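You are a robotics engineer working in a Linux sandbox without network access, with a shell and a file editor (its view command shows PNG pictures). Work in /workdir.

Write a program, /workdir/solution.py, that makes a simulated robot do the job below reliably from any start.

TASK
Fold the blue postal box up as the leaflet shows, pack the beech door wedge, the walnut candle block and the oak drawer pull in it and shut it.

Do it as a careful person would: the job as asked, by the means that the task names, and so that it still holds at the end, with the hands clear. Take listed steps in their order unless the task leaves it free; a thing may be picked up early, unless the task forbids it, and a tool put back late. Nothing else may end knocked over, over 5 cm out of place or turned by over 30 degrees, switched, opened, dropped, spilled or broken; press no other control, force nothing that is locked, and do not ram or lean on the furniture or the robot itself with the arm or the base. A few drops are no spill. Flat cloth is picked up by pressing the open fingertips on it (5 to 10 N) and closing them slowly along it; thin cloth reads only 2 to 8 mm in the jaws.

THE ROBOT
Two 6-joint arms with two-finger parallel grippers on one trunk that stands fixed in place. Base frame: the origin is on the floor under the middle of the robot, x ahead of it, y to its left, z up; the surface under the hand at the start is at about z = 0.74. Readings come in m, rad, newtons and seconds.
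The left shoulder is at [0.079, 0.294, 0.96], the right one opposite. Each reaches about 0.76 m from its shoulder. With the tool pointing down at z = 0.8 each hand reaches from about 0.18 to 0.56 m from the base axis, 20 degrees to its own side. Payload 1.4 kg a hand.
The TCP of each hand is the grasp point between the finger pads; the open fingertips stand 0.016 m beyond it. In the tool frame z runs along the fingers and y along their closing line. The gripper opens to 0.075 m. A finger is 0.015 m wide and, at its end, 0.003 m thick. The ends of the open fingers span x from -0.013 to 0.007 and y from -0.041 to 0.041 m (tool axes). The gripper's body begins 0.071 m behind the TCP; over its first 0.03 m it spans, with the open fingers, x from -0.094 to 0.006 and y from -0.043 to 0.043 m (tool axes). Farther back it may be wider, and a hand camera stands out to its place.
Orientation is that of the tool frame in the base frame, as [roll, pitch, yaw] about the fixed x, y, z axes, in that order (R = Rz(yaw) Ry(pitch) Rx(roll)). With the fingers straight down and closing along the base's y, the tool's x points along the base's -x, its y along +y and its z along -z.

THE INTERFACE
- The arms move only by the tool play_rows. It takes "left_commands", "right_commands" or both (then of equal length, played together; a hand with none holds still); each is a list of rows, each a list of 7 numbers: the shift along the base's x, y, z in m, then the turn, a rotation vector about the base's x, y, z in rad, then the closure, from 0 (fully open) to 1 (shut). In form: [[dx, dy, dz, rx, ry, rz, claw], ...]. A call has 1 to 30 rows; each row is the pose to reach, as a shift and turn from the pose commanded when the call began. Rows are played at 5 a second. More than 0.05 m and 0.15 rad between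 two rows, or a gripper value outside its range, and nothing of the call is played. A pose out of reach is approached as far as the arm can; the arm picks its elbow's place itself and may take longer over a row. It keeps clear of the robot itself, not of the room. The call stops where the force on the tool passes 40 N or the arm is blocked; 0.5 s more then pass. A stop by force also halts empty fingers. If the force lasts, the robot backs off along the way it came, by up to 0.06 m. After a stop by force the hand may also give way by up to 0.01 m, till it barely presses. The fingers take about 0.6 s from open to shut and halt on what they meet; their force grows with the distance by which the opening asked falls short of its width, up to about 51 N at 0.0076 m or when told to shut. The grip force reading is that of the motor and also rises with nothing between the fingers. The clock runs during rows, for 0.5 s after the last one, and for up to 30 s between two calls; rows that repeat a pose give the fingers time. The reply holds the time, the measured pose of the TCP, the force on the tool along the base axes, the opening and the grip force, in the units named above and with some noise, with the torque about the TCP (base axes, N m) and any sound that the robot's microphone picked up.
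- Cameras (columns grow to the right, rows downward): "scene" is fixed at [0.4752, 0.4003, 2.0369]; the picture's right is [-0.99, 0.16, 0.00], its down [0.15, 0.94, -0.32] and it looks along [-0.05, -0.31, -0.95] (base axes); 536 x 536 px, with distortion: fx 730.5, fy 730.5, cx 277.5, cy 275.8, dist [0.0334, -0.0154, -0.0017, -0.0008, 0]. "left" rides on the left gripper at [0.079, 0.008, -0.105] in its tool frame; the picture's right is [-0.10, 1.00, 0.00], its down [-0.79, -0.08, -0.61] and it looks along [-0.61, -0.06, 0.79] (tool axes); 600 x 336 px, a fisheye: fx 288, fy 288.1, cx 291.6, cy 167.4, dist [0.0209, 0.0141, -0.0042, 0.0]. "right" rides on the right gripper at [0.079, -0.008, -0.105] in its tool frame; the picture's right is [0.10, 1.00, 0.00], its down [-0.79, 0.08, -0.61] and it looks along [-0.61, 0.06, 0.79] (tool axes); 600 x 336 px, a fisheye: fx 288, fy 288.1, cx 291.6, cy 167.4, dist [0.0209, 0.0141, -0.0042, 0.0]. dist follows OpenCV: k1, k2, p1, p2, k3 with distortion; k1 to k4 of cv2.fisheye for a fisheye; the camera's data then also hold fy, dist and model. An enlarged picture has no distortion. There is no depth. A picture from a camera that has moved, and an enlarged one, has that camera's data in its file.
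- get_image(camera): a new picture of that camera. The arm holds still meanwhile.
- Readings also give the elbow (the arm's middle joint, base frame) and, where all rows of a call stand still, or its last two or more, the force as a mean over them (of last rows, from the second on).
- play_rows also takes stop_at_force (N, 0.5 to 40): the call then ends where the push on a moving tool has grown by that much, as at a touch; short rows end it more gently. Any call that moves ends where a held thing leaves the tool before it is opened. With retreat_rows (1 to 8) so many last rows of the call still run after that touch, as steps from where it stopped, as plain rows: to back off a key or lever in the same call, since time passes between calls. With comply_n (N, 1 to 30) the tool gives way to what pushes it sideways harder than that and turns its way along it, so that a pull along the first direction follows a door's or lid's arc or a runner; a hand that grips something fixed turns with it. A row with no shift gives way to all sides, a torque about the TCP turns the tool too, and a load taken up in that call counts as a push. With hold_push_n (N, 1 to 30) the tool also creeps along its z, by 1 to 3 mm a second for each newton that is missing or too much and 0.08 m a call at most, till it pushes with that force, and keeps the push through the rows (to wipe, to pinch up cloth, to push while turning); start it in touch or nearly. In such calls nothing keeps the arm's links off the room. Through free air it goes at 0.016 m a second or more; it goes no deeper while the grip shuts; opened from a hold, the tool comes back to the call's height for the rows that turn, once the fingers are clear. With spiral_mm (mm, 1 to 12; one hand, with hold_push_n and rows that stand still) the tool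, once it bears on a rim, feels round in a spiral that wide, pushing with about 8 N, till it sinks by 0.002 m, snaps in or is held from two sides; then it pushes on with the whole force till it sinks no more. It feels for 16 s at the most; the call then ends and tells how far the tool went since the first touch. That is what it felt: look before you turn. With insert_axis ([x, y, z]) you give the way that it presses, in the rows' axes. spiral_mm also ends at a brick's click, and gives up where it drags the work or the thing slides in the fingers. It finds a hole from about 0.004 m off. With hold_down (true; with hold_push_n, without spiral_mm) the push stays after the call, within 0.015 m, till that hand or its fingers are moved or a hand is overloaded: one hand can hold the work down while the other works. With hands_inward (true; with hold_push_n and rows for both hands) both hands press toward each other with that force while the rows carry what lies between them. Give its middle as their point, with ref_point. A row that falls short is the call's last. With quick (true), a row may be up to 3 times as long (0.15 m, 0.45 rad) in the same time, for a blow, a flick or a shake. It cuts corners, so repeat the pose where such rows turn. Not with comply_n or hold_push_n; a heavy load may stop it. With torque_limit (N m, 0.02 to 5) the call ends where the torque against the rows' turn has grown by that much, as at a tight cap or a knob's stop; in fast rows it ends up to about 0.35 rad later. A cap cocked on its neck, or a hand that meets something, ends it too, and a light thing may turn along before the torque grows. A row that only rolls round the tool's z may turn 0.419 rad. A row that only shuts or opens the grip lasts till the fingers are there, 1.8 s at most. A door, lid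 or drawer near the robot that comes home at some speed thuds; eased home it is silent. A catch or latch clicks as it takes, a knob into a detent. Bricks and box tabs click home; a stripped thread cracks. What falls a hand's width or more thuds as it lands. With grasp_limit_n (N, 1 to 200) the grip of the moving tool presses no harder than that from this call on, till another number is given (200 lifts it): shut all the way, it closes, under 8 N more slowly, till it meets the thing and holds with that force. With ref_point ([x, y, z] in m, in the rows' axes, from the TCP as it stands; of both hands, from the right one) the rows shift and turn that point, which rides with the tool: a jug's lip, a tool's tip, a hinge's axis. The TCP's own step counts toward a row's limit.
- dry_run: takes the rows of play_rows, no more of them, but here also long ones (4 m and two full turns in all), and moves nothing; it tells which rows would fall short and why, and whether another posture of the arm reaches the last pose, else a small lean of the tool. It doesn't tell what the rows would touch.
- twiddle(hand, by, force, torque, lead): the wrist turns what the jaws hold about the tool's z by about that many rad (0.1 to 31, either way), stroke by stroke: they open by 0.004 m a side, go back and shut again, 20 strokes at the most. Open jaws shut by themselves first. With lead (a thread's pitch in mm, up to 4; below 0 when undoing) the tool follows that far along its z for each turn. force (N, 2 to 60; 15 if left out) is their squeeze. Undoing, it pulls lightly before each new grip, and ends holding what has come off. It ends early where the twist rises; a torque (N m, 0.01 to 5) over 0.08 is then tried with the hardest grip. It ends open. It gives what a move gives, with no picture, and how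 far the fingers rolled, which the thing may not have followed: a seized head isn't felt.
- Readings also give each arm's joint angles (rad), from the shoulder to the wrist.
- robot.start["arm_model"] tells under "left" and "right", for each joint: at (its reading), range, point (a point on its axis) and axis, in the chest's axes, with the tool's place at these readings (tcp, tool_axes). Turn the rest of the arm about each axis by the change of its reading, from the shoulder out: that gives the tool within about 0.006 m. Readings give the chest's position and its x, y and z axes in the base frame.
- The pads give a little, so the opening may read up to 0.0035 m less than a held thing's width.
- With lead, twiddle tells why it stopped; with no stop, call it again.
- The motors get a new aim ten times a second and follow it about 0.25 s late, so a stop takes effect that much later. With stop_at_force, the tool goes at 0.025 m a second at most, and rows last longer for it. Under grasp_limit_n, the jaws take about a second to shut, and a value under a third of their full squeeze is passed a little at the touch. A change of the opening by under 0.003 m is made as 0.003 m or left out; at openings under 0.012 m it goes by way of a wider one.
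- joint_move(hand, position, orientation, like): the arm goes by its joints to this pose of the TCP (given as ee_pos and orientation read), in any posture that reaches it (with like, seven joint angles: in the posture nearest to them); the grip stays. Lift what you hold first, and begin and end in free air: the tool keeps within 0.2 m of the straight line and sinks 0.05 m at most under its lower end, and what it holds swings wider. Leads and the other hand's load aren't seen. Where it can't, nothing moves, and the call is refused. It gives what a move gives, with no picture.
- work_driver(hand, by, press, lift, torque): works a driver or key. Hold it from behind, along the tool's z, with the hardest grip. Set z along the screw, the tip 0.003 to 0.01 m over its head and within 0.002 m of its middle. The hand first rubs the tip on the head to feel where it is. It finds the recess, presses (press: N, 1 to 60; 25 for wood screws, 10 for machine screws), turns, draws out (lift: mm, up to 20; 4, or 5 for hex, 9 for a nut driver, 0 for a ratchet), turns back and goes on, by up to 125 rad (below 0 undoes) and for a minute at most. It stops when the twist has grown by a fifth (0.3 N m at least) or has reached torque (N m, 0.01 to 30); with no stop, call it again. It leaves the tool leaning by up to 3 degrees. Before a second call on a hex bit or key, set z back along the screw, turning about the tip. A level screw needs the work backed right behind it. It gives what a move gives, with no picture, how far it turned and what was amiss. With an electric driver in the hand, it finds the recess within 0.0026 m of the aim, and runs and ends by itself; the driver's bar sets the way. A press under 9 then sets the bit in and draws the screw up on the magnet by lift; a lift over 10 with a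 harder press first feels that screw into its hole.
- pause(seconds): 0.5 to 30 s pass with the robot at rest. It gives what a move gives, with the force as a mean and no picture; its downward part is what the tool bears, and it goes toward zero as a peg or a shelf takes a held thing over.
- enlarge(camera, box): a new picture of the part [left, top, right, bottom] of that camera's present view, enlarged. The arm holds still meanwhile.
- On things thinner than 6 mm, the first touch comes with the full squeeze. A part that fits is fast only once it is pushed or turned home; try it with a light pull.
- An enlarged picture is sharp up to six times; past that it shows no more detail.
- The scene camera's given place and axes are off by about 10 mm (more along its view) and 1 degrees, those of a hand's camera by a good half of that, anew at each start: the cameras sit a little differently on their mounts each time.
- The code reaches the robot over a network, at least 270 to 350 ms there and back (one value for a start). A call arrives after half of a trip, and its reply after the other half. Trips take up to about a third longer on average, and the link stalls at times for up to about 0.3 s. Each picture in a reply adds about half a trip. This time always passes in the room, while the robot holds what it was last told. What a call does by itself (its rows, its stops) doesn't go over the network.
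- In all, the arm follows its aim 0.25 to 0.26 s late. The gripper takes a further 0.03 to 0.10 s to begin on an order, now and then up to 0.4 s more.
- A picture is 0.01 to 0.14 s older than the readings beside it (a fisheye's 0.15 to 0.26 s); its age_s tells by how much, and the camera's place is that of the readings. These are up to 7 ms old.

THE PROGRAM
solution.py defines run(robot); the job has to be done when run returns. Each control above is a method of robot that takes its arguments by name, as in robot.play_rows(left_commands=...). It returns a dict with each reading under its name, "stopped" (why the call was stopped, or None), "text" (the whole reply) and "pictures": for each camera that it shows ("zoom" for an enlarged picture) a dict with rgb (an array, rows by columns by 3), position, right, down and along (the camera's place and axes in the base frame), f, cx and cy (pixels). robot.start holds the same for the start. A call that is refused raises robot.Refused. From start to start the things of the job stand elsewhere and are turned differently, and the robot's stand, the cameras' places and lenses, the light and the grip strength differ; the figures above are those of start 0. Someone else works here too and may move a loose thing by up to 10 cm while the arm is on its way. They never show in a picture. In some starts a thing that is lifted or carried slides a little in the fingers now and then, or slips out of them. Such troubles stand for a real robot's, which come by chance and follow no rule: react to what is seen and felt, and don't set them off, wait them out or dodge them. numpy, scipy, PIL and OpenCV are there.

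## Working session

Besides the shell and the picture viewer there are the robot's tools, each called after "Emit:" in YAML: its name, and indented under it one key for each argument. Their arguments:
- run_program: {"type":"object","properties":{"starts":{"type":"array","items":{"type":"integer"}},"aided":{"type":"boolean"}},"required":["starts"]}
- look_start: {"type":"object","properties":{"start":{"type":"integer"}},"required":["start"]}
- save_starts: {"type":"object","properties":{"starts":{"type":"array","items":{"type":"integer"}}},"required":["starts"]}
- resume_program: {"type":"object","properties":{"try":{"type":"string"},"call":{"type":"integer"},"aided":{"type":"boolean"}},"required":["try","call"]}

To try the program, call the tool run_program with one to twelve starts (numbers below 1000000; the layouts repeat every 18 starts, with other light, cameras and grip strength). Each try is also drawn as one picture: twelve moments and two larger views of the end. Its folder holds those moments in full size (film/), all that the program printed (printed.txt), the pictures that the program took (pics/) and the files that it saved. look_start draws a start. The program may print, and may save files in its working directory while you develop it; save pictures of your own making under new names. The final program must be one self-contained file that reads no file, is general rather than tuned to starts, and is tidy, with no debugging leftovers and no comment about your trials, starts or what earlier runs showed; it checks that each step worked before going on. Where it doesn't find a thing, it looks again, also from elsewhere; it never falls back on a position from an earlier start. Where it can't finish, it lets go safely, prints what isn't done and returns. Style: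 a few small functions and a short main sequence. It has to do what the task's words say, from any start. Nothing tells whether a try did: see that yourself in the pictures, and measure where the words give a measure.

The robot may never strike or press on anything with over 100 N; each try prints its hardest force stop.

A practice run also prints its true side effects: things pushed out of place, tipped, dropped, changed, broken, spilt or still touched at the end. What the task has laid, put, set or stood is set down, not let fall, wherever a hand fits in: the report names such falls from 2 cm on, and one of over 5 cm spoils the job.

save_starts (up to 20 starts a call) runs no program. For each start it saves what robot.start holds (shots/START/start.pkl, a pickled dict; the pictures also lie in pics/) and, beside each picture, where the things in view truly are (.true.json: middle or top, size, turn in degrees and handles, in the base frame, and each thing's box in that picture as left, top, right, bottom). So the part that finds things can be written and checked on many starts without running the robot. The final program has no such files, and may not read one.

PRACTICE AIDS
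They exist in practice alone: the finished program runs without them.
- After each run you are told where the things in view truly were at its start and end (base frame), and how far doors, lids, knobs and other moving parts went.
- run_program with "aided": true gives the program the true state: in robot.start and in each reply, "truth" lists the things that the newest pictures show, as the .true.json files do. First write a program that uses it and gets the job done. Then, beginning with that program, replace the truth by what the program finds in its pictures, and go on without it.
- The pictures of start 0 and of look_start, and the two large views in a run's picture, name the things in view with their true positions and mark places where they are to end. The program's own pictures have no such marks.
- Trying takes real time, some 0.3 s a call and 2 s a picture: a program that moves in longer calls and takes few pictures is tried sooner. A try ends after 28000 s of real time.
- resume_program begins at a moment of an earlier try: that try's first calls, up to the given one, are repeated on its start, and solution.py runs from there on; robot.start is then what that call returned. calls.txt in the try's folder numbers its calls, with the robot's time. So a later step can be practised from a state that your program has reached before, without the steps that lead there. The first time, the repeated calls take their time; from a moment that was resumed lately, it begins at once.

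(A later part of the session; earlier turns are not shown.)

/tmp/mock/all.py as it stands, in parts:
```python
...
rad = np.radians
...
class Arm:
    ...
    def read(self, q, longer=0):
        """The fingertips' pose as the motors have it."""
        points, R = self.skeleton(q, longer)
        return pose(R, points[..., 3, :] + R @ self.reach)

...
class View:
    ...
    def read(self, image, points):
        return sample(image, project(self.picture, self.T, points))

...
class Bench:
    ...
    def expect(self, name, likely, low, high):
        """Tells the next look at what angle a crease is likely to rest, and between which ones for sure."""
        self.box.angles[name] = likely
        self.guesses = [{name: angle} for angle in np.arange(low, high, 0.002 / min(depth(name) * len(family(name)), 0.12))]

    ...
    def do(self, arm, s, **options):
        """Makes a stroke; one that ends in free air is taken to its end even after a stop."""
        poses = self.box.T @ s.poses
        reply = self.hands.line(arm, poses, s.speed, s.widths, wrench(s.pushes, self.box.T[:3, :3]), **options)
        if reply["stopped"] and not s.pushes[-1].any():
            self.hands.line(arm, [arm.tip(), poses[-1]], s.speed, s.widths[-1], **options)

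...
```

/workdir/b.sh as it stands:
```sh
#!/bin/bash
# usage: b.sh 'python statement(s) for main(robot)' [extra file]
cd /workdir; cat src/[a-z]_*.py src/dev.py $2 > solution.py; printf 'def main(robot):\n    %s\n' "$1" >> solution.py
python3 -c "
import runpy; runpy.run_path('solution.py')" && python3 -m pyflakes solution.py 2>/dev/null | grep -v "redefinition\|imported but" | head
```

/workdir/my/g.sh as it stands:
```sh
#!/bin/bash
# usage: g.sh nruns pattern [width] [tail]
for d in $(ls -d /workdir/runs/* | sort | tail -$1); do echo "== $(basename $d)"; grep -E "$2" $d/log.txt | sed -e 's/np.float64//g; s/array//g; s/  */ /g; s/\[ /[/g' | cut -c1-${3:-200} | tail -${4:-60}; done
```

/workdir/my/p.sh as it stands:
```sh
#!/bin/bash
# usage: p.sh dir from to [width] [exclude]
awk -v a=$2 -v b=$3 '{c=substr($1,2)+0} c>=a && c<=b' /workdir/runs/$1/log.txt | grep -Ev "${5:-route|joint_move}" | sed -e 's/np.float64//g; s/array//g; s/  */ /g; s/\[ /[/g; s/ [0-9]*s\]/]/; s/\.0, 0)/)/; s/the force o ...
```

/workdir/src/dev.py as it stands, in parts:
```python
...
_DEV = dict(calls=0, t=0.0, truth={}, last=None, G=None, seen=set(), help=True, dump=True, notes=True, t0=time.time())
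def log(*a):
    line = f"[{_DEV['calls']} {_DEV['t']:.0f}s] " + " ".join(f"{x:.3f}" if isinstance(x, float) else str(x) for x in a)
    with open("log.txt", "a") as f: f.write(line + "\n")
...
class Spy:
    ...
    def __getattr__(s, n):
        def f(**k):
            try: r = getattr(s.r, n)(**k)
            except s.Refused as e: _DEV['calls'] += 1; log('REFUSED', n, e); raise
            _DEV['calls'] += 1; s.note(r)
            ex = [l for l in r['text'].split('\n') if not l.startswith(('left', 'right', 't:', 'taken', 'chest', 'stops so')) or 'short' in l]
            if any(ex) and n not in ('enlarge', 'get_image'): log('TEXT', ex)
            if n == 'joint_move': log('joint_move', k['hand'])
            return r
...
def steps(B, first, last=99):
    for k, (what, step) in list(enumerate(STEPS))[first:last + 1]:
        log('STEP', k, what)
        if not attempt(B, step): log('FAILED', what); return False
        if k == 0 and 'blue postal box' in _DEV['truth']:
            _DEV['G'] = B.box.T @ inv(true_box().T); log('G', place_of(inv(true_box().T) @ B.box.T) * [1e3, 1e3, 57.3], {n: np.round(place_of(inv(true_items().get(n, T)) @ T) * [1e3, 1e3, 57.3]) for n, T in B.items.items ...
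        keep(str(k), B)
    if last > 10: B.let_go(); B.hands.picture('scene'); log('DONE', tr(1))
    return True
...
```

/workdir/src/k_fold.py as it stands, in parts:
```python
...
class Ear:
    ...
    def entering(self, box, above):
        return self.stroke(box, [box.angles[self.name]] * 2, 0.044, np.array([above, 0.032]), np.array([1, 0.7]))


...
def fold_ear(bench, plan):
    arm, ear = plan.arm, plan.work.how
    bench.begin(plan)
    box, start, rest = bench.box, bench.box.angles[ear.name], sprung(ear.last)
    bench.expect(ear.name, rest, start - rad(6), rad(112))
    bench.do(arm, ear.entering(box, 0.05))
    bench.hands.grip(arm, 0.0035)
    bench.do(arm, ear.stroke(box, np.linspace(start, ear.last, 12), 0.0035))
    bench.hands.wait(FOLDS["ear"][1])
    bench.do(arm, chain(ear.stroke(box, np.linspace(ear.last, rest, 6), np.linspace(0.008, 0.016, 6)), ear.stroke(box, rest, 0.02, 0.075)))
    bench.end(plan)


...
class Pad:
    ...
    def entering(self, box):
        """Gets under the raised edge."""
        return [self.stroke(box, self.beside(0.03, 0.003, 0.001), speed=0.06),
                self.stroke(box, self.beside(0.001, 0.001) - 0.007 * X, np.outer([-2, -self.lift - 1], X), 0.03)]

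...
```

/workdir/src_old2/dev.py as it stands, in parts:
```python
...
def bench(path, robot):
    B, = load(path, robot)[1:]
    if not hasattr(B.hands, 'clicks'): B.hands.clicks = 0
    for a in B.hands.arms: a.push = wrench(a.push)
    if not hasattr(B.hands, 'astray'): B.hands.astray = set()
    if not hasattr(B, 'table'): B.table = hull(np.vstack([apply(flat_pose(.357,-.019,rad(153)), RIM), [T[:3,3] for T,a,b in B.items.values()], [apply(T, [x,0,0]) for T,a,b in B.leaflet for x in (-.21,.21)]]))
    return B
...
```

```bash
cd /workdir; python3 - <<'E'
import re
p='src/k_fold.py'; s=open(p).read()
s=s.replace("""    bench.expect(ear.name, rest, start - rad(6), rad(112))
    bench.do(arm, ear.entering(box, 0.05))
""","""    bench.do(arm, ear.entering(box, 0.05))
    bench.expect(ear.name, rest, start - rad(6), rad(112))
""")
open(p,'w').write(s)
p='src/dev.py'; s=open(p).read()
s=s.replace("""        def f(**k):
            try:""","""        def f(**k):
            if _DEV['t'] - _DEV.get('step_t', 0) > 520: raise RuntimeError('dev cap')
            try:""")
s=s.replace("""        log('STEP', k, what)
""","""        log('STEP', k, what); _DEV['step_t'] = _DEV['t']
""")
open(p,'w').write(s)
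E
cat src/l_pack.py src/m_lid.py; python3 my/nipstat.py 059 "True" | tail -70
```

```text
# ---------------------------------------------------------------- packing

GRIP_AT = {"beech": (-0.015, -0.032, 0.005), "walnut": (0, 0.012, -0.012), "oak": (0, 0.028, -0.028)}
TOPS = {"beech": [(-0.03, 0, 0.026), (0, 0, 0.019), (0.03, 0, 0.011)], "walnut": [(0, 0, 0.025)],
        "oak": [(0, 0, 0.028), (0.028, 0, 0.028), (-0.028, 0, 0.028)]}
SLOTS = {"oak": (-0.051, -0.002), "beech": (0.044, -0.002), "walnut": (-0.006, 0.035)}      # in the box, or mirrored
ROOM = np.array([[-0.07, -0.062], [0.07, 0.074]])       # the part of the floor that the wings and the flap leave free
Carry = namedtuple("Carry", "room arm grip mirror slot")


def item_turns(name):
    return np.arange(0, 2 * np.pi, np.pi / 2 if name == "walnut" else np.pi)


def item_grips(name):
    """Poses of the fingertips in an item's frame, and what speaks against each."""
    grips, costs = [], []
    for yaw, along, pitch, roll in product(item_turns(name), GRIP_AT[name], rad(np.arange(-50, 51, 10)), rad([0, 10, -10])):
        R = about(2, yaw) @ about(0, roll) @ about(1, pitch) @ upright(0.0)
        at = along * (heading(yaw) if name == "walnut" else X) + R[:, 2] * [0.012, 0.012, 0]
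        grips.append(pose(R, at + (0.004 + corner_drop(R) + 0.02 * abs(roll)) * Z))
        costs.append(0.006 * pitch ** 2 + 0.03 * abs(roll) + 0.1 * abs(along - GRIP_AT[name][0]))
    return np.array(grips), np.array(costs)


def jaws_for(bench, name):
    """The opening with which the fingers go down beside an item: narrower in the box."""
    return min(SIZES[name][1] + (0.012 if in_box(bench, bench.items[name]) else 0.026), JAW)


def in_box(bench, T):
    return (np.abs(apply(inv(bench.box.T), T[:3, 3])[:2]) < 0.085).all()


def best_carry(bench, name, box):
    """The arm, the grip and the item's place in a box that leave the most room."""
    T, (grips, costs) = bench.items[name], item_grips(name)
    contents = [grown(item_block(other, box.T @ at), -0.006) for other, at in bench.packed.items()]
    things, panels, best = bench.things(name) + contents, box.blocks(), Carry(-1, None, None, None, None)
    for arm in bench.hands.arms:
        def room(poses, width):
            return elbow_room(arm, np.array(poses), width, 0 * Z, things, panels)[3].min(0)
        picking = np.minimum(room([raised(T @ grips, height) for height in (0, 0.05, 0.08)], jaws_for(bench, name)), 0.01)
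        able = np.argsort(costs - picking)[:120]
        for mirror, yaw in product(bench.mirrors, item_turns(name)):
            slot = pose(about(2, yaw + np.pi / 2), [mirror * SLOTS[name][0], SLOTS[name][1], CARD])
            down = box.T @ slot @ grips[able]
            score = np.minimum(picking[able], room([down, raised(down, 0.07)], SIZES[name][1] + 0.008)) - costs[able]
            if score.max() > best.room:
                best = Carry(score.max(), arm, grips[able[score.argmax()]], mirror, slot)
    return best


def refit(bench, name, arm=None):
    """Finds an item more exactly near its known place, also as a hand sees it; tells whether it is there."""
    T = bench.items[name]
    views = [bench.hand_view(arm)] if arm else []
    views.append(bench.scene_view(apply(T, 2 * item_corners(name))))
    T, matches = fit_item([past_walls(view, bench.box, T[:3, 3]) for view in views], name, place_of(T), [0.018, 0.018, 0.3])
    log("refit", name, (place_of(T) - place_of(bench.items[name])) * [1e3, 1e3, 57], np.round(matches, 2))
    if max(matches) > 0.45:
        bench.items[name] = raised(T, CARD * in_box(bench, T))
    return max(matches) > 0.45


def lies_in_box(bench, name, view):
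    """Looks for an item all over the box's floor."""
    box = bench.box
    close = past_walls(closer(bench, view, apply(box.T, box.corners(["floor", "side+", "side-"]))), box, box.T[:3, 3])
    T, (match,) = fit_item([close], name, place_of(box.T), [0.078, 0.078, np.pi], bench.contents())
    log("in box", name, match)
    if match > 0.55 and in_box(bench, T):
        bench.items[name] = raised(T, CARD)
    return name in bench.items


def lookouts(bench):
    """Views of the table, one after the other: the scene camera's, then those of the hands from above."""
    bench.stand_by()
    bench.look()
    yield bench.scene_view()
    for arm, yaw in product(bench.hands.arms, (np.pi, 0.0)):
        T = pose(leaning(yaw, np.pi, 0.4), [0.48, 0.5 * arm.foot[1], TABLE + 0.22])
        bench.travel({arm: T, bench.hands.other(arm): standby(bench.hands.other(arm))})
        yield bench.hand_view(arm)


def find_item(bench, name, arm):
    """Looks for an item where it was, and else in the box and over the whole table."""
    if name in bench.items and refit(bench, name, arm):
        return
    bench.items.pop(name, None)
    if not any(lies_in_box(bench, name, view) or spot(bench, name, view) for view in lookouts(bench)):
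        raise Failed(f"the {name} piece isn't to be seen")


def still_there(bench, name, arm):
    """Whether a close look shows an item just about where it was thought to be."""
    before = bench.items[name]
    return refit(bench, name, arm) and np.abs(place_of(inv(before) @ bench.items[name]) * [1, 1, 0.05]).max() < 0.008


def holds_item(arm):
    return arm.width > 0.012


def pick_up(bench, name, carry):
    """Takes an item from where a close look shows it; tells whether the hand has it."""
    hands, arm, before = bench.hands, carry.arm, bench.items[name]
    bench.travel({arm: raised(before @ carry.grip, 0.06), hands.other(arm): standby(hands.other(arm))}, {arm: jaws_for(bench, name)})
    if not still_there(bench, name, arm):
        return False
    T = bench.items[name] @ carry.grip
    hands.line(arm, [raised(T, 0.035), raised(T, 0.01), T], 0.07)
    hands.grip(arm, 0, grasp_limit_n=35)
    hands.line(arm, [raised(T, 0.08)], 0.1)
    log("  held", arm.width * 1e3)
    return holds_item(arm)


def set_down(bench, arm, T):
    """Lowers what the hand holds till it stands, and lets go."""
    hands = bench.hands
    hands.line(arm, [raised(T, 0.034)], 0.08)
    hands.settle(arm, raised(T, 0.034), 0.0015, 2)
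    hands.line(arm, [raised(T, 0.004), raised(T, -0.004)], 0.05)
    hands.grip(arm, arm.width + 0.011, grasp_limit_n=200)
    hands.line(arm, [raised(T, 0.07)], 0.1)


def put_in(bench, name, carry):
    """Carries the item in the hand to its place in the box."""
    arm, came_from = carry.arm, bench.items.pop(name)
    ends = np.outer([-1, 1], X) * (SIZES[name][0] / 2 - 0.015) + 0.014 * Z
    arm.load = np.c_[apply(inv(carry.grip), np.linspace(*ends, 4)), np.full(4, 0.02)]
    try:
        bench.travel({arm: raised(bench.box.T @ carry.slot @ carry.grip, 0.07)})
        bench.look(arm)
        if holds_item(arm):
            set_down(bench, arm, bench.box.T @ carry.slot @ carry.grip)
            bench.items[name], bench.mirrors = bench.box.T @ carry.slot, [carry.mirror]
    except Failed:
        bench.travel({arm: raised(came_from @ carry.grip, 0.08)})
        set_down(bench, arm, came_from @ carry.grip)
        raise
    finally:
        arm.load = Arm.load


def draw_near(bench, name):
    """Presses a fingertip on an item that lies too far off, and slides it nearer."""
    hands, T = bench.hands, bench.items[name]
    things, panels = bench.things(name), bench.box.blocks()
    shifts = np.array([far * heading(way) for far in (0.04, 0.08, 0.12, 0.16, 0.2) for way in rad(np.arange(90, 271, 15))])
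    ways = apply(T, item_corners(name)) + np.multiply.outer(np.linspace(0, 1, 7), shifts)[:, :, None]
    clear = gaps((ways, 0), things + panels).min(-1)
    free = (clear >= np.minimum(clear[0], np.linspace(0, 0.03, 7)[:, None]) - 0.001).all(0) & (inside(bench.table, ways[-1]).min(-1) > 0)
    far = np.min([np.linalg.norm((T[:3, 3] + shifts - arm.foot)[:, :2], axis=1) for arm in hands.arms], 0)
    shift = shifts[np.argmin(np.maximum(far, 0.48) + 0.1 * np.linalg.norm(shifts, axis=1) + ~free)]
    R = leaning(*rad(list(product(range(0, 360, 20), range(120, 241, 15), (20, 35, 45, 52, 58, 63)))).T)
    downs = pose(R[:, None], apply(T, TOPS[name]) + corner_drop(R)[:, None, None] * Z).reshape(-1, 4, 4)
    rooms = np.array([elbow_room(arm, np.stack([raised(downs, 0.04), downs, pose(p=shift) @ downs]), 0, -5 * Z, things, panels)[3].min(0)
                      for arm in hands.arms])
    side, best = np.unravel_index((np.minimum(rooms, 0.01) - 0.005 * downs[:, 2, 2] - 0.002 * bench.rng.random(rooms.shape)).argmax(), rooms.shape)
    log("draw", name, shift, rooms[side, best], np.round(downs[best, :3, 2], 2))
    if rooms[side, best] < -0.006:
        raise Failed(f"the {name} piece is out of reach")
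    arm, down = hands.arms[side], downs[best]
    bench.travel({arm: raised(down, 0.04), hands.other(arm): standby(hands.other(arm))}, {arm: 0})
    if still_there(bench, name, arm):
        down = bench.items[name] @ inv(T) @ down
        hands.line(arm, [raised(down, 0.006), down, down, down], 0.06, push=np.outer([0, -1, -4, -5], Z))
        hands.line(arm, [down, pose(p=shift) @ down], 0.06, push=2 * unit(shift) - 5 * Z)
        hands.line(arm, [arm.tip(), raised(arm.tip(), 0.06)], 0.1)
        bench.items[name] = pose(p=shift) @ bench.items[name]


def make_reachable(bench, name, room):
    """Slides the box to where a hand can take an item to it, or else draws the item nearer."""
    places, costs = bench.places()
    for k in np.argsort(costs + 0.004 * bench.rng.random(len(costs)))[:200:8]:
        if best_carry(bench, name, Box(places[k], bench.box.angles)).room > max(room + 0.003, -0.002):
            return slide(bench, places[k])
    draw_near(bench, name)


def pack(name, bench):
    """Puts an item in the box; if it slips on the way or comes to lie badly, it is taken anew."""
    arm = None
    for _ in range(8):
        find_item(bench, name, arm)
        T = inv(bench.box.T) @ bench.items[name]
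        corners = apply(T, item_corners(name))[:, :2]
        if (corners > ROOM[0]).all() and (corners < ROOM[1]).all():
            bench.packed[name] = T
            del bench.items[name]
            return
        carry = best_carry(bench, name, bench.box)
        log("carry", name, carry.room, carry.arm.side, carry.mirror, np.round(carry.grip[:3, 3] * 1e3), np.round(carry.grip[:3, 2], 2))
        arm = carry.arm
        if carry.room < -0.005:
            make_reachable(bench, name, carry.room)
        elif pick_up(bench, name, carry):
            put_in(bench, name, carry)
    raise Failed(f"the {name} piece doesn't get into the box")


# ---------------------------------------------------------------- the back wall and the lid

SHUT = {"back": rad(88), "lid": rad(93), "flap": rad(86), "wing+": rad(92), "wing-": rad(92)}


class Closer:
    """The hand that takes the lid over, leaning back; places are those of its front finger, from the back wall's crease."""

    def __init__(self, yaw, pitch, along):
        self.R, self.along, self.cost = leaning(yaw, 0, rad(31)) @ about(1, pitch), along, abs(pitch) / 150 + abs(along) / 30

    def stroke(self, box, points, widths=0, pushes=(0, 0, 0)):
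        return stroke(box.crease("back"), self.R, np.array(points) + self.along * Y + corner_drop(self.R) * Z, widths, pushes, 0.07, -X)

    def lifting(self, box, angles, width, back=0, pull=0):
        """The jaws stand astride the flap and take the lid's end up."""
        angles, back = np.broadcast_arrays(np.atleast_1d(angles), back)
        R = about(1, -0.6 * angles) @ self.R
        points = arc(0.204, angles, self.along) - R[:, :, 2] * (0.018 + back[:, None])
        return stroke(box.crease("back"), R, points, width, arc(pull, angles + 0.6), 0.08)

    def freeing(self, box):
        return self.lifting(box, rad(32), 0.036, [0, 0, 0, 0.045])

    def raising(self, box):
        """From behind the lid's end to the back wall, which it pushes upright."""
        points = np.array([[235, 0, 75], [200, 0, 70], [150, 0, 110], [95, 0, 150], [45, 0, 150], [20, 0, 100], [3, 0, 45], [3, 0, 45]]) / 1e3
        return self.stroke(box, points, 0, np.outer([0, 0, 1, 1, 1.5, 2.5, 4, 4], -X))

    def leaving(self, box):
        return self.stroke(box, np.array([[30, 0, 70], [80, 0, 120], [150, 0, 140], [175, 0, 165]]) / 1e3)

    def pushing(self, box, angles, offset=0):
        """Behind the lid, with the back wall and the lid together bent so far."""
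        angles = np.atleast_1d(angles)
        r = np.interp(angles, rad([45, 75, 100, 135, 145, 180]), [0.158, 0.138, 0.135, 0.074, 0.061, 0.058])
        points = arc(0.051, np.minimum(angles, np.pi / 2)) + arc(r, angles) + arc(0.004, angles - np.pi / 2)
        return self.stroke(box, points - np.outer(np.interp(angles, rad([45, 75]), [0.018, 0]), Z) + offset,
                           np.interp(angles, rad([100, 135]), [0, 0.073]), arc(np.interp(angles, rad([110, 135]), [1.5, 0]), angles + np.pi / 2))

    def on_lid(self, box, x, z, pushes=(0, 0, 0)):
        """The front finger is on the lid, and the other one behind the back wall."""
        return self.stroke(box, [x, 0, z], 0.073, pushes)


CLOSERS = [Closer(*how) for how in product((np.pi / 2, -np.pi / 2), rad([0, 15, -15, 30, -30]), (0, 0.03, -0.03))]


def back_task(box):
    holds = presses([[u, v, CARD] for v in (0.02, -0.01) for u in (0, 0.025, -0.025)])
    start = box.angles["back"]
    return Task([Work([c.lifting(box, start, 0.036, 0.05), c.lifting(box, [start, rad(35), rad(68)], 0.02), c.freeing(box),
                       c.raising(box), c.leaving(box)], holds, -HOLD * Z, c.cost, c) for c in CLOSERS], family("back"), [{"back": a} for a in rad([30, 60, 90])], 0.003)


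def raise_back(bench):
    """Takes the lid's end up by the flap, then pushes the back wall upright."""
    plan = bench.plan(back_task(bench.box))
    arm, closer = plan.arm, plan.work.how
    bench.begin(plan)
    box, start = bench.box, bench.box.angles["back"]
    bench.expect("back", rad(32), rad(-2), rad(50))
    bench.do(arm, closer.lifting(box, start, 0.036, [0.025, 0]), hold=HOLD)
    bench.hands.grip(arm, 0)
    bench.do(arm, closer.lifting(box, np.linspace(start, rad(68), 8)[1:], 0, pull=2), hold=HOLD)
    bench.do(arm, closer.lifting(box, rad([60, 50, 40, 32]), 0), hold=HOLD)
    bench.do(arm, closer.freeing(box), hold=HOLD)
    bench.look(arm)
    if bench.box.angles["back"] < rad(22):
        raise Failed("the back wall doesn't come up")
    bench.expect("back", rad(40), rad(20), rad(60))
    bench.do(arm, closer.raising(bench.box), hold=HOLD)
    bench.do(arm, closer.leaving(bench.box), hold=HOLD)
    bench.end(plan)


def tucking(box, R, along, x, z, push=0):
    """The upper finger of the hand that leans out over the front wall, in the frame of that wall's crease."""
    return stroke(box.crease("front"), R, np.array([x, along, z]) + corner_drop(R) * Z, 0.01, -push * X, 0.08, -X)


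def shut_task(box):
    turns = [leaning(yaw, 0, lean) @ about(1, pitch) for lean, pitch, yaw in product(rad([40, 32]), rad([0, 15, -15, 30, -30]), rad([90, -90]))]
    holds = np.array([tucking(box, R, along, -0.006, 0.0535).poses[0] for along in (0, 0.025, -0.025) for R in turns])
    return Task([Work([c.pushing(box, box.angles["back"] + box.angles["lid"], [0.04, 0, 0]), c.pushing(box, rad([75, 100, 120, 135, 156, 180]))],
                      holds, -HOLD * Z, c.cost, c) for c in CLOSERS],
                family("back"), [{"back": a, "lid": b} for a, b in rad([[60, 0], [90, 0], [90, 22], [90, 45]])], 0.003)


def lower_lid(bench, plan, tuck):
    """Takes the lid over till the flap hangs just before the front wall; gives how much higher the hand has to aim."""
    box, arm, closer, tucker = bench.box, plan.arm, plan.work.how, bench.hands.other(plan.arm)
    start = box.angles["back"] + box.angles["lid"]
    for angles in np.array_split(np.linspace(start, rad(135), 10), 4):
        bench.do(arm, closer.pushing(box, angles), hold=HOLD)
    offset = np.zeros(3)
    for k, point in enumerate(np.array([[-47, 0, 96], [-48, 0, 86], [-50, 0, 81.5]]) / 1e3):
        if k == 1:
            bench.do(tucker, chain(tuck(-0.006, 0.0535), tuck(-0.003, 0.06), tuck(0.03, 0.075), tuck(0.045, 0.095)))
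        bench.do(arm, closer.on_lid(box, *(point + offset)[::2]), hold=HOLD * (k == 0))
        offset += 0.7 * (point - bench.place(arm, "back", -1)) * [1, 0, 1]
    return offset[2]


def tuck_flap(bench, plan, tuck, offset):
    """One hand pushes the flap in behind the front wall, while the other one presses the lid down."""
    box, arm, closer, tucker = bench.box, plan.arm, plan.work.how, bench.hands.other(plan.arm)
    for x, z, push in ((0.01, 0.093, 1), (-0.005, 0.085, 3), (-0.013, 0.083, 3.5), (-0.014, 0.083, 4)):
        bench.do_both({tucker: tuck(x, z, push), arm: closer.on_lid(box, -0.061, 0.0815 + offset, -X)})
        offset += 0.6 * (0.0815 - bench.place(arm, "back", -1)[2])
    for low, z, press in ((0.072, 0.077, 1), (0.061, 0.072, 2), (0.061, 0.066, 5), (0.061, 0.063, 8), (0.061, 0.063, 11)):
        bench.do_both({tucker: tuck(-0.013, low, 4), arm: closer.on_lid(box, -0.061, z + offset, -X - press * Z)})
        if bench.place(arm, "back", -1)[2] < 0.066:
            break
    bench.do_both({tucker: tuck(0.01, 0.08), arm: closer.on_lid(box, -0.059, 0.063 + offset, -X - press * Z)})
    bench.do(tucker, tuck(0.04, 0.11))
    bench.do(arm, closer.on_lid(box, -0.059, 0.054, -14 * Z))
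    bench.hands.wait(5)
    bench.do(arm, chain(closer.on_lid(box, -0.055, 0.065), closer.on_lid(box, -0.02, 0.13)))


def shut_lid(bench):
    plan = bench.plan(shut_task(bench.box))
    bench.begin(plan, 0.01)
    hold = inv(bench.box.crease("front")) @ plan.hold
    tuck = partial(tucking, bench.box, hold[:3, :3], hold[1, 3])
    bench.guesses = [SHUT] + [{"back": a, "lid": b} for a in rad(np.arange(40, 68, 2)) for b in rad(np.arange(30, 60, 2.5))]
    tuck_flap(bench, plan, tuck, lower_lid(bench, plan, tuck))
    bench.box = bench.box.folded({name: SHUT[name] for name in ("back", "lid")})
    bench.look(bench.hands.other(plan.arm))
    if bench.box.angles["back"] + bench.box.angles["lid"] < rad(172):
        raise Failed("the lid doesn't stay shut")
2 side+ 8 G12 i2 t-0.1 f0.43 p0 a 8 51 23 w 68 57 d -2 -1 -1 
2 side+ 24 G12 i2 t-0.1 f0.43 p0 a 23 70 33 w 67 49 d -3 -1 -1 
2 side+ 34 G12 i2 t-0.1 f0.43 p0 a 39 96 136 82 w 64 42 15 d -2 -2 -2 -2 
2 side- 0 G12 i2 t+0.4 f0.45 p0 a 0 26 8 w 68 64 d -1 -1 -1 
2 side- 5 G12 i2 t+0.4 f0.46 p0 a 8 46 19 w 69 55 d -1 1 1 
2 side- 19 G12 i2 t+0.4 f0.46 p0 a 19 60 27 w 69 52 d -1 3 3 
2 side- 28 G12 i2 t+0.4 f0.46 p0 a 28 84 41 w 65 46 d -1 -1 -1 
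2 side- 42 G12 i2 t+0.4 f0.45 p0 a 49 101 138 83 w 62 42 17 d -2 -2 -2 -2 
3 side- 0 G12 i2 t+0.2 f0.44 p0 a 0 26 8 w 68 65 d -1 -1 -1 
3 side- 8 G12 i2 t+0.2 f0.44 p0 a 8 48 21 w 67 54 d -3 -1 -1 
3 side- 21 G12 i2 t+0.2 f0.44 p0 a 21 65 30 w 69 51 d -2 1 1 
3 side- 30 G12 i2 t+0.2 f0.44 p0 a 30 84 41 w 68 46 d -3 -2 -2 
3 side- 41 G12 i2 t+0.2 f0.44 p0 a 46 101 138 83 w 64 41 17 d -2 -2 -2 -1 
3 side+ 0 G12 i2 t+0.3 f0.45 p0 a 0 26 7 w 68 65 d -1 -1 -1 
3 side+ 8 G12 i2 t+0.3 f0.45 p0 a 7 44 18 w 67 53 d -2 2 2 
3 side+ 19 G12 i2 t+0.3 f0.45 p0 a 19 57 26 w 65 50 d -1 3 3 
3 side+ 26 G12 i2 t+0.3 f0.45 p0 a 27 74 35 w 68 49 d -1 0 0 
3 side+ 34 G12 i2 t+0.3 f0.45 p0 a 38 95 136 82 w 64 41 15 d -2 -2 -2 -2 
4 side- 0 G12 i2 t+0.9 f0.40 p15 a 1 25 7 w 69 65 d 0 0 1 
4 side- 6 G12 i2 t+0.9 f0.41 p15 a 8 43 17 w 68 54 d -1 8 13 
4 side- 17 G12 i2 t+0.9 f0.41 p15 a 18 52 24 w 68 51 d 0 9 13 
4 side- 23 G12 i2 t+0.9 f0.39 p15 a 24 62 29 w 66 49 d 0 6 12 
4 side- 29 G12 i2 t+0.9 f0.38 p15 a 31 75 36 w 65 45 d -1 5 10 
4 side- 36 G12 i2 t+0.8 f0.37 p15 a 42 96 136 81 w 63 41 15 d -1 -1 -1 3 
4 side+ 1 G12 i2 t-0.6 f0.37 p0 a 1 27 7 w 68 65 d -2 -2 -2 
4 side+ 6 G12 i2 t-0.6 f0.36 p0 a 8 46 19 w 65 52 d -1 0 0 
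4 side+ 19 G12 i2 t-0.5 f0.36 p0 a 19 54 26 w 64 48 d -2 2 2 
4 side+ 26 G12 i2 t-0.5 f0.36 p0 a 26 64 32 w 64 45 d -2 3 3 
4 side+ 31 G12 i2 t-0.6 f0.36 p0 a 32 88 43 w 64 44 d -2 -2 -2 
4 side+ 43 G12 i2 t-0.6 f0.36 p0 a 47 97 135 81 w 62 43 17 d -2 -2 -2 -2 
5 side- 0 G12 i2 t+0.9 f0.40 p15 a 0 26 7 w 68 65 d -1 -1 -1 
5 side- 6 G12 i2 t+0.9 f0.40 p15 a 7 47 19 w 67 57 d -1 0 0 
5 side- 19 G12 i2 t+0.9 f0.40 p15 a 20 59 28 w 68 51 d -1 2 4 
5 side- 28 G12 i2 t+0.9 f0.40 p15 a 29 81 39 w 67 46 d -1 -1 0 
5 side- 39 G12 i2 t+0.9 f0.40 p15 a 45 100 136 83 w 63 40 17 d -2 -2 -2 0 
5 side+ 0 G12 i2 t-0.7 f0.33 p0 a 0 26 8 w 66 64 d -1 -1 -1 
5 side+ 8 G12 i2 t-0.7 f0.32 p0 a 8 48 21 w 65 56 d -1 0 0 
5 side+ 22 G12 i2 t-0.7 f0.32 p0 a 21 67 31 w 64 53 d -1 -1 -1 
5 side+ 32 G12 i2 t-0.7 f0.32 p0 a 31 92 134 81 w 63 41 14 d -1 -1 -1 -1 
7 side+ 0 G12 i2 t-0.5 f0.33 p0 a 0 25 6 w 65 63 d -1 -1 -1 
7 side+ 6 G12 i2 t-0.5 f0.33 p0 a 6 48 20 w 65 60 d -1 -1 -1 
7 side+ 20 G12 i2 t-0.5 f0.33 p0 a 20 58 26 w 64 47 d -1 1 1 
7 side+ 27 G12 i2 t-0.5 f0.33 p0 a 27 73 35 w 64 47 d -1 0 0 
7 side+ 35 G12 i2 t-0.5 f0.33 p0 a 36 94 135 81 w 62 40 14 d -1 -1 -1 -1 
7 side- 0 G12 i2 t+0.9 f0.41 p15 a 0 25 7 w 68 65 d 0 0 0 
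7 side- 8 G12 i2 t+0.9 f0.42 p15 a 7 46 19 w 68 55 d -1 0 3 
7 side- 21 G12 i2 t+0.9 f0.42 p15 a 19 59 27 w 67 49 d 0 1 3 
7 side- 28 G12 i2 t+0.9 f0.42 p15 a 27 68 32 w 64 45 d -1 1 4 
7 side- 33 G12 i2 t+0.9 f0.42 p15 a 41 93 135 81 w 62 41 13 d -1 -1 -1 3 
8 side+ 0 G12 i2 t+0.1 f0.33 p0 a 0 26 7 w 68 66 d -2 -2 -2 
8 side+ 7 G12 i2 t+0.1 f0.33 p0 a 7 44 18 w 68 56 d -1 4 4 
8 side+ 18 G12 i2 t+0.1 f0.33 p0 a 18 58 26 w 65 51 d -2 1 3 
8 side+ 26 G12 i2 t+0.1 f0.33 p0 a 26 72 34 w 67 50 d -1 0 0 
8 side+ 34 G12 i2 t+0.1 f0.33 p0 a 34 94 136 82 w 67 43 16 d -2 -2 -2 -2 
8 side- 0 G12 i2 t+0.4 f0.40 p0 a 1 26 7 w 67 65 d -1 0 0 
8 side- 7 G12 i2 t+0.4 f0.40 p0 a 8 42 16 w 70 55 d -1 5 5 
8 side- 16 G12 i2 t+0.4 f0.40 p0 a 16 52 22 w 68 52 d -1 6 6 
8 side- 22 G12 i2 t+0.4 f0.40 p0 a 22 59 27 w 68 49 d -1 6 6 
8 side- 26 G12 i2 t+0.4 f0.40 p0 a 27 72 35 w 70 48 d 0 4 4 
8 side- 34 G12 i2 t+0.4 f0.40 p0 a 42 98 137 82 w 62 40 14 d -1 -1 -1 -1 
9 side- 0 G12 i2 t+1.0 f0.41 p15 a 0 26 7 w 69 67 d 0 0 0 
9 side- 7 G12 i2 t+1.0 f0.42 p15 a 7 45 18 w 65 56 d 0 2 3 
9 side- 17 G12 i2 t+1.0 f0.42 p15 a 18 58 27 w 68 53 d 0 3 10 
9 side- 27 G12 i2 t+1.0 f0.42 p15 a 28 73 35 w 68 49 d -1 3 7 
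9 side- 36 G12 i2 t+1.0 f0.41 p15 a 44 98 138 82 w 62 40 14 d -1 -1 -1 0 
9 side+ 0 G12 i2 t-0.9 f0.28 p15 a 0 26 7 w 65 63 d -1 -1 -2 
9 side+ 7 G12 i2 t-0.9 f0.27 p15 a 7 46 19 w 65 56 d -1 1 1 
9 side+ 19 G12 i2 t-0.9 f0.27 p15 a 19 63 28 w 65 55 d -1 -1 0 
9 side+ 29 G12 i2 t-0.9 f0.27 p15 a 29 77 37 w 65 49 d -1 0 0 
9 side+ 37 G12 i2 t-0.9 f0.28 p15 a 41 97 135 81 w 62 40 15 d -1 -1 -1 -3 
```

```bash
cd /workdir; ./b.sh 'auto(robot)'; grep -H "CHECKPOINT 1" runs/059_start*/log.txt | cut -c1-170
```

```text
runs/059_start1/log.txt:[120 281s] CHECKPOINT 1 call 120 real 428 side+=82 side-=83 box=(387, -169, 99.0, 0)
runs/059_start12/log.txt:[144 349s] CHECKPOINT 1 call 144 real 543 side+=78 side-=82 backE-=-1 frontE-=-1 box=(419, -176, 152.0, 0)
runs/059_start13/log.txt:[127 282s] CHECKPOINT 1 call 127 real 452 side+=81 side-=78 box=(348, -125, 121.0, 0)
runs/059_start2/log.txt:[123 278s] CHECKPOINT 1 call 123 real 425 side+=81 side-=83 box=(413, 5, 139.0, 0)
runs/059_start3/log.txt:[118 270s] CHECKPOINT 1 call 118 real 401 side+=82 side-=82 box=(448, -17, 124.0, 0)
runs/059_start4/log.txt:[137 326s] CHECKPOINT 1 call 137 real 479 side+=81 backE+=-1 frontE+=-1 side-=81 backE-=-1 box=(399, 52, -177.0, 0)
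runs/059_start5/log.txt:[119 277s] CHECKPOINT 1 call 119 real 409 side+=81 backE+=-1 frontE+=-1 side-=83 box=(384, 91, 178.0, 0)
runs/059_start7/log.txt:[117 274s] CHECKPOINT 1 call 117 real 422 front=1 side+=80 backE+=-1 frontE+=-1? side-=81 backE-=-1 frontE-=-1 box=(394, -171, 156.0, 0)
runs/059_start8/log.txt:[122 287s] CHECKPOINT 1 call 122 real 428 side+=81 side-=82 box=(365, -179, 122.0, 0)
runs/059_start9/log.txt:[157 336s] CHECKPOINT 1 call 157 real 508 side+=81 backE+=-1 frontE+=-1 side-=82 box=(404, -180, -173.0, 0)
```

Emit:
resume_program:
  try: "059_start4"
  call: 137
  aided: true

```text
start 4: the program ran to its end; ended at 754 s after 181 calls; force stops 0; side effects: post box inner is still touched; picture: runs/060_start4/film.png
truly, at the start (base frame, m): blue postal box middle [0.365, 0.217, 0.741], turned -168.0 degrees; beech door wedge middle [0.561, 0.518, 0.754], turned -9.0 degrees; blue postal box inside top [0.365, 0.215, 0.743], turned -168.0 degrees; walnut candle block middle [0.432, 0.48, 0.754], turned -143.0 degrees; oak drawer pull middle [0.32, 0.482, 0.754], turned -32.0 degrees; blue postal box right back ear middle [0.278, 0.088, 0.741], turned to 0.0 degrees (shut 90.0, open 0.0); blue postal box right lid wing middle [0.311, -0.013, 0.741], turned to 0.0 degrees (shut 90.0, open 0.0); blue postal box lid middle [0.41, 0.012, 0.741], turned to 0.0 degrees (shut 90.0, open 0.0); blue postal box back wall middle [0.388, 0.112, 0.741], turned to -0.0 degrees (shut 90.0, open 0.0); blue postal box right side middle [0.255, 0.193, 0.741], turned to -0.0 degrees (shut 90.0, open 0.0); blue postal box lid flap middle [0.43, -0.083, 0.741], turned to 0.0 degrees (shut 90.0, open 0.0); blue postal box inner wall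 middle [0.33, 0.377, 0.741], turned to -0.0 degrees (shut 90.0, open 0.0); blue postal box left lid wing middle [0.51, 0.031, 0.741], turned to 0.0 degrees (shut 90.0, open 0.0); blue postal box left back ear middle [0.497, 0.136, 0.741], turned to 0.0 degrees (shut 90.0, open 0.0); blue postal box right front ear middle [0.233, 0.298, 0.741], turned to -0.0 degrees (shut 90.0, open 0.0); blue postal box wall top middle [0.336, 0.35, 0.741], turned to -0.0 degrees (shut 90.0, open 0.0)
truly, at the end (base frame, m): blue postal box middle [0.45, 0.03, 0.741], turned 169.0 degrees; beech door wedge middle [0.561, 0.518, 0.754], turned -9.0 degrees; blue postal box inside top [0.45, 0.028, 0.743], turned 169.0 degrees; walnut candle block middle [0.432, 0.48, 0.754], turned -143.0 degrees; oak drawer pull middle [0.32, 0.482, 0.754], turned -32.0 degrees; blue postal box inner wall middle [0.463, 0.094, 0.823], turned to 1.5 degrees (shut 90.0, open 0.0); blue postal box wall top middle [0.465, 0.102, 0.795], turned to 7.1 degrees (shut 90.0, open 0.0); blue postal box front wall middle [0.466, 0.106, 0.767], turned to 98.5 degrees (shut 90.0, open 0.0); blue postal box back wall middle [0.429, -0.075, 0.741], turned to 0.0 degrees (shut 90.0, open 0.0); blue postal box lid middle [0.409, -0.175, 0.741], turned to -0.0 degrees (shut 90.0, open 0.0); blue postal box right front ear middle [0.367, 0.146, 0.771], turned to 49.9 degrees (shut 90.0, open 0.0); blue postal box right back ear middle [0.335, -0.027, 0.776], turned to 90.2 degrees (shut 90.0, open 0.0); blue postal box left front ear middle [0.574, 0.088, 0.773], turned to 84.5 degrees (shut 90.0, open 0.0); blue postal box left back ear middle [0.542, -0.069, 0.772], turned to 88.2 degrees (shut 90.0, open 0.0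); blue postal box right lid wing middle [0.309, -0.158, 0.742], turned to 0.1 degrees (shut 90.0, open 0.0); blue postal box right side middle [0.341, 0.052, 0.749], turned to 17.4 degrees (shut 90.0, open 0.0)
truly, parts that move: blue postal box right back ear turns from 90 (shut) to 0 (open) degrees: 0 at the start, -4.6 to 163.9 on the way, 90.2 at the end; blue postal box right lid wing turns from 90 (shut) to 0 (open) degrees: 0 at the start, 0 to 0.1 on the way, 0.1 at the end; blue postal box lid turns from 90 (shut) to 0 (open) degrees: 0 at the start, -0.5 to 0.1 on the way, -0 at the end; blue postal box back wall turns from 90 (shut) to 0 (open) degrees: -0 at the start, -0.4 to 0.4 on the way, 0 at the end; blue postal box right side turns from 90 (shut) to 0 (open) degrees: -0 at the start, -0 to 136.8 on the way, 17.4 at the end; blue postal box lid flap turns from 90 (shut) to 0 (open) degrees: 0 at the start, 0 to 0 on the way, -0 at the end; blue postal box inner wall turns from 90 (shut) to 0 (open) degrees: -0 at the start, -0.1 to 13.3 on the way, 1.5 at the end; blue postal box left lid wing turns from 90 (shut) to 0 (open) degrees: 0 at the start, 0 to 0.2 on the way, 0.2 at the end
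```

```bash
cd /workdir; my/g.sh 1 'STEP|CHECK|FAIL|PRINT|LOOK|SLIDE|DONE|Error|passed' 220
```

```text
== 060_start4
[137 326s] STEP 2 folding the ears in
[149 358s] SLIDE from [0.381 0.066 -174.987] to [0.4 0.06 173.038]
[183 444s] SLIDE from [0.389 0.062 169.056] to [0.44 0.06 169.056]
[205 498s] CHECKPOINT 2 call 205 real 635 side+=80 backE+=90 frontE+=92 side-=67? backE-=89 frontE-=94 box=(456, 46, 168.0, 0)
[205 498s] STEP 3 folding the front wall up
[225 540s] CHECKPOINT 3 call 225 real 691 front=34 rim=4 inner=1 side+=80 backE+=90 frontE+=92 side-=67 backE-=89 frontE-=94 box=(456, 46, 168.0, 0)
[225 540s] STEP 4 rolling the inner wall in
[253 590s] LOOK share 0.07 1.1s moved 3 err 4.0 -1.4 0.2 rim:+70 inner:+101 frontE+:+6 backE-:+4 frontE-:+7 | front=90 frontE-=83
[261 615s] PRINT the inner wall's tabs don't click home
[281 661s] LOOK share 0.09 0.1s moved 2 err 3.4 -0.6 0.0 front:-7 side+:+78 frontE+:+19 | side+=11
[281 661s] PRINT the inner wall's tabs don't click home
[300 707s] LOOK share 0.13 0.1s moved 1 err 3.8 -1.6 -0.2 front:-4 frontE+:+14 | frontE-=84
[300 707s] PRINT the inner wall's tabs don't click home
[318 752s] PRINT the inner wall's tabs don't click home
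[318 752s] FAILED rolling the inner wall in
```

```bash
cd /workdir; my/p.sh 060_start4 137 262 200
```

```text
[137] RESUMED /workdir/runs/059_start4/ck_1.pkl
[137] STEP 2 folding the ears in
[137] plan ['front ear-'] 0.019 left p[-94. -122. 75.] cam -91 lean 0 to -180 HOLD p[-0. 110. 4.] cam -47 lean 12 to 90
[140] look 0.64 0.1s moved 2 err 1.6 -1.0 -0.1 | 
[142] at [-93 -123 33] off [-1 0 1] flex [-2 0 2] [0 0 0] F [0 -2 3] w44 
[144] at [-76 -34 32] off [-1 2 0] flex [0 2 -1] [1 0 -2] F [-3 5 -2] w4 side-=87 frontE-=162 box=(399, 52, -176)
[146] at [-43 -82 75] off [-1 -1 0] flex [0 -1 -1] [0 -1 0] F [1 1 -4] w20 side-=78 frontE-=94
[149] look 0.66 0.3s moved 1 err 1.2 -1.2 -0.1 | 
[149] plan ['back ear+'] 0.001 left p[93. 112. 75.] cam -90 lean 17 to -90 HOLD p[-60. 180. 3.] cam -0 lean 30 to 90
[149] SLIDE from [0.381 0.066 -174.987] to [0.4 0.06 173.038]
[149] plan ['floor'] 0.020 right p[91. 40. 84.] cam 90 lean 0 to -180
[152] look 0.70 0.1s moved 2 err 1.4 0.8 -0.1 | 
[159] look 0.63 0.1s moved 2 err 0.7 0.2 -0.0 | box=(416, 49, 172)
[159] slid [1.071 -1.015 0.191]
[159] plan ['back ear+'] 0.015 left p[93. 112. 75.] cam -90 lean 17 to -90 HOLD p[-60. 180. 3.] cam -0 lean 30 to 90
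[162] look 0.76 0.1s moved 2 err 1.4 1.8 -0.1 | 
[164] at [91 112 33] off [0 0 1] flex [0 0 2] [0 0 0] F [1 0 4] w44 
[166] at [77 48 32] off [-1 2 0] flex [0 2 -1] [0 0 -1] F [-6 3 -3] w3 side+=88 backE+=164
[168] at [52 80 74] off [0 0 -1] flex [0 -1 -3] [0 0 0] F [0 0 -4] w20 side+=81 backE+=90
[171] look 0.67 0.2s moved 3 err 1.3 -1.0 -0.0 | 
[171] plan ['back ear-'] 0.008 right p[-95. 122. 75.] cam 90 lean 17 to 90 HOLD p[0. -110. 3.] cam 0 lean 12 to -90
[174] look 0.64 0.1s moved 3 err 3.1 -0.9 0.3 frontE-:+3 | 
[176] at [-91 124 30] off [2 1 -2] flex [1 2 -1] [0 0 0] F [0 2 2] w44 backE-=0
[178] at [-57 41 32] off [18 5 0] flex [21 6 -1] [1 -1 8] F [-7 -4 1] w6 side-=82 backE-=149 box=(407, 49, 167)
[180] at [-43 81 76] off [-1 0 1] flex [0 1 -2] [0 0 0] F [0 0 -4] w20 side-=67 backE-=89
[183] look 0.66 0.3s moved 33 err 1.6 -0.5 0.2 | 
[183] plan ['front ear+'] -0.005 left p[92. -112. 75.] cam 90 lean 17 to 90 HOLD p[-0. 110. 3.] cam 0 lean 30 to 90
[183] SLIDE from [0.389 0.062 169.056] to [0.44 0.06 169.056]
[183] plan ['floor'] 0.019 left p[90. 40. 84.] cam -90 lean 0 to -180
[186] look 0.70 0.1s moved 2 err 0.5 0.7 -0.0 | 
[193] look 0.67 0.1s moved 1 err 0.8 -2.1 -0.1 | box=(455, 45, 168)
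[193] slid [1.341 -1.087 0.04 ]
[193] plan ['front ear+'] 0.016 left p[92. -112. 75.] cam 90 lean 17 to 90 HOLD p[0. 110. 3.] cam -0 lean 30 to 90
[196] look 0.63 0.1s moved 2 err 0.7 -0.6 -0.1 | 
[198] at [91 -113 31] off [0 0 -1] flex [-1 0 0] [0 0 0] F [0 -1 3] w44 box=(455, 46, 168)
[200] at [78 -46 33] off [0 -1 1] flex [0 -1 0] [0 0 1] F [-7 4 -2] w4 side+=88 frontE+=163 box=(456, 46, 168)
[202] at [53 -82 74] off [0 -2 -1] flex [1 -1 -3] [0 0 0] F [-1 0 -4] w20 side+=80 frontE+=92
[205] look 0.60 0.2s moved 1 err 1.4 -1.1 -0.2 | 
[205] CHECKPOINT 2 call 205 real 635 side+=80 backE+=90 frontE+=92 side-=67? backE-=89 frontE-=94 box=(456, 46, 168)
[205] STEP 3 folding the front wall up
[205] plan ['front'] 0.018 left p[18. -175. 52.] cam -0 lean 5 to -90 HOLD p[18. 28. 6.] cam 147 lean 30 to 120
[208] look 0.67 0.1s moved 3 err -0.5 1.3 -0.2 | 
[210] at [21 -176 -1] off [3 0 -3] flex [2 -1 0] [0 0 0] F [-1 -1 7] w40 
[211] at [21 -161 1] off [3 7 0] flex [4 0 -1] [0 -1 0] F [-9 -11 -1] w41 
[212] at [22 -130 76] off [4 5 1] flex [6 1 -1] [0 -1 0] F [1 -4 -3] w41 front=32 rim=16 inner=13
[213] at [19 -173 41] off [1 2 -1] flex [1 2 0] [1 0 0] F [3 1 2] w40 front=12 rim=3 inner=1
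[215] look 0.63 0.5s moved 1 err -0.7 0.0 -0.2 | 
[216] at [21 -173 4] off [3 2 2] flex [2 3 3] [1 0 0] F [1 1 3] w40 front=4 rim=2 inner=0
[217] at [20 -163 5] off [2 5 2] flex [3 2 1] [1 -1 0] F [-6 -5 0] w41 
[218] at [22 -147 52] off [4 5 5] flex [5 2 3] [1 -1 0] F [1 -5 -2] w41 front=26 rim=8 inner=5
[219] at [21 -132 72] off [3 4 4] flex [5 1 3] [1 -1 0] F [2 -4 -2] w41 front=37 rim=11 inner=8
[220] at [20 -108 87] off [2 3 4] flex [3 1 2] [1 -1 0] F [-1 -3 -2] w41 front=52 rim=12
[221] at [20 -79 94] off [2 4 1] flex [3 3 -1] [1 0 0] F [2 -2 -3] w41 front=71 rim=10 inner=7
[222] at [18 -153 134] off [0 3 -1] flex [1 3 -3] [1 0 0] F [-1 1 -4] w40 front=34 rim=4 inner=1
[225] look 0.67 0.8s moved 3 err 2.5 0.6 -0.1 | 
[225] CHECKPOINT 3 call 225 real 691 front=34 rim=4 inner=1 side+=80 backE+=90 frontE+=92 side-=67 backE-=89 frontE-=94 box=(456, 46, 168)
[225] STEP 4 rolling the inner wall in
[225] plan ['front'] 0.017 left p[0. -211. 87.] cam -0 lean 15 to -0 HOLD p[0. 110. 3.] cam -0 lean 12 to 90
[228] look 0.75 0.1s moved 2 err 0.8 -0.3 -0.2 | 
[230] at [1 -105 94] off [1 2 2] flex [1 1 3] [0 0 0] F [8 -4 1] w45 front=85 rim=9 inner=6
[231] at [1 -79 85] off [1 15 -4] flex [0 13 -2] [2 0 0] F [6 -5 2] w49 front=97 rim=15 inner=11 frontE+=137 frontE-=108
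[231] bend 49.000 offset [7.462 0. 1.312]
[232] at [2 -86 71] off [2 -3 0] flex [0 -4 4] [0 0 0] F [-1 -3 8] w49 front=98 rim=19 inner=10 side+=77 frontE+=141 frontE-=114
[232] bend 60.000 offset [1.856 0. 0.463]
[233] at [4 -89 64] off [4 -16 1] flex [2 -18 4] [-3 0 1] F [-1 -5 9] w46 front=100 rim=15 inner=6 side+=76 frontE+=144 frontE-=121
[233] bend 69.000 offset [-7.309 0. 0.386]
[234] at [5 -89 59] off [5 -27 1] flex [5 -30 3] [-5 -1 1] F [7 -8 8] w46 front=102 rim=12 inner=2 side+=73 frontE+=149 frontE-=132
[234] bend 86.000 offset [-17.345 0. 0.627]
[235] at [5 -82 56] off [5 -33 7] flex [5 -37 11] [-6 -1 1] F [5 -9 11] w39 front=106 rim=11 side+=68 frontE+=153 frontE-=147
[235] bend 99.000 offset [-25.297 0. -2.411]
[236] at [5 -76 54] off [5 -36 15] flex [5 -40 19] [-7 -1 1] F [7 -10 12] w35 front=110 rim=13 side+=63 frontE+=154 frontE-=153
[236] bend 105.000 offset [-30.473 0. -7.914]
[237] at [4 -70 51] off [4 -34 21] flex [2 -37 27] [-7 0 1] F [1 -7 18] w31 front=114 rim=14 side+=58 frontE+=156 frontE-=156
[237] bend 110.000 offset [-32.562 0. -13.706]
[238] at [3 -65 48] off [3 -29 26] flex [1 -32 32] [-6 0 1] F [2 -6 20] w32 front=120 side+=51 frontE+=161 side-=51 frontE-=160
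[238] bend 115.000 offset [-30.988 0. -19.099]
[239] at [4 -59 43] off [4 -21 29] flex [2 -22 35] [-5 0 0] F [2 -2 22] w28 front=126 side+=43 frontE+=160 side-=43
[239] bend 120.000 offset [-26.364 0. -23.559]
[240] at [4 -56 40] off [4 -13 33] flex [2 -14 39] [-2 0 0] F [3 -2 23] w28 front=129 rim=15 side+=36 frontE+=153 side-=36 frontE-=153
[240] bend 121.000 offset [-19.505 0. -27.836]
[241] at [3 -55 37] off [3 -4 34] flex [2 -4 41] [0 -1 0] F [2 -1 25] w28 front=132 rim=18 side+=29 frontE+=148 side-=29 frontE-=148
[241] bend 124.000 offset [-11.682 0. -30.935]
[242] at [3 -53 32] off [3 6 33] flex [2 8 40] [2 0 0] F [3 -1 24] w25 front=137 rim=19 side+=18 frontE+=145 side-=18 frontE-=145
[242] bend 129.000 offset [-2.939 0. -32.297]
[243] at [2 -52 30] off [2 17 34] flex [1 19 40] [5 0 -1] F [3 1 24] w25 front=141 inner=1 side+=10 frontE+=144 side-=10 frontE-=144
[243] bend 130.000 offset [7.337 0. -33.536]
[244] at [3 -52 29] off [3 27 35] flex [3 30 39] [6 0 -1] F [2 4 15] w23 rim=15 side+=5 frontE+=143 side-=5 frontE-=143
[244] bend 132.000 offset [16.898 0. -34.812]
[246] at [-4 -71 35] off [-4 7 12] flex [-4 7 11] [1 1 0] F [1 0 -1] w3 front=116 rim=6 side+=4? frontE+=115 side-=4? frontE-=115
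[247] at [15 -87 -2] off [15 -9 -13] flex [13 -10 -10] [-3 -2 1] F [-1 -2 8] w7 front=110 side+=3 frontE+=103 frontE-=103
[248] at [15 -89 1] off [15 -11 -10] flex [15 -13 -10] [-3 -3 1] F [3 -2 3] w11 frontE+=104
[249] at [15 -91 1] off [15 -13 -10] flex [15 -15 -10] [-4 -3 1] F [3 -2 3] w15 
[250] at [15 -93 77] off [1 -2 -1] flex [2 -2 -3] [0 -1 0] F [-1 1 -4] w18 front=91 rim=7 frontE+=84 frontE-=84
[253] LOOK 0.07 1.1s moved 3 err 4.0 -1.4 0.2 rim:+70 inner:+101 frontE+:+6 backE-:+4 frontE-:+7 | front=90 frontE-=83
[254] at [0 -77 71] off [0 -2 2] flex [1 -2 0] [-1 0 1] F [0 -1 -3] w3 front=96 inner=2 frontE+=89 frontE-=89
[255] at [40 -78 72] off [-5 -2 3] flex [-5 -3 1] [-1 1 0] F [-1 -1 -3] w3 front=95 frontE+=86 box=(455, 46, 168)
[256] at [-50 -77 76] off [-5 -1 7] flex [-4 -1 5] [0 1 0] F [0 0 -2] w3 front=96 side-=3 backE-=88 frontE-=87
[257] at [-5 -76 76] off [-5 0 6] flex [-5 -1 5] [0 1 1] F [-4 0 -2] w3 front=97 frontE-=88
[261] look 0.12 0.1s moved 3 err 1.6 -0.8 -0.1 front:-6 frontE-:-4 | inner=1
[261] PRINT the inner wall's tabs don't click home
```

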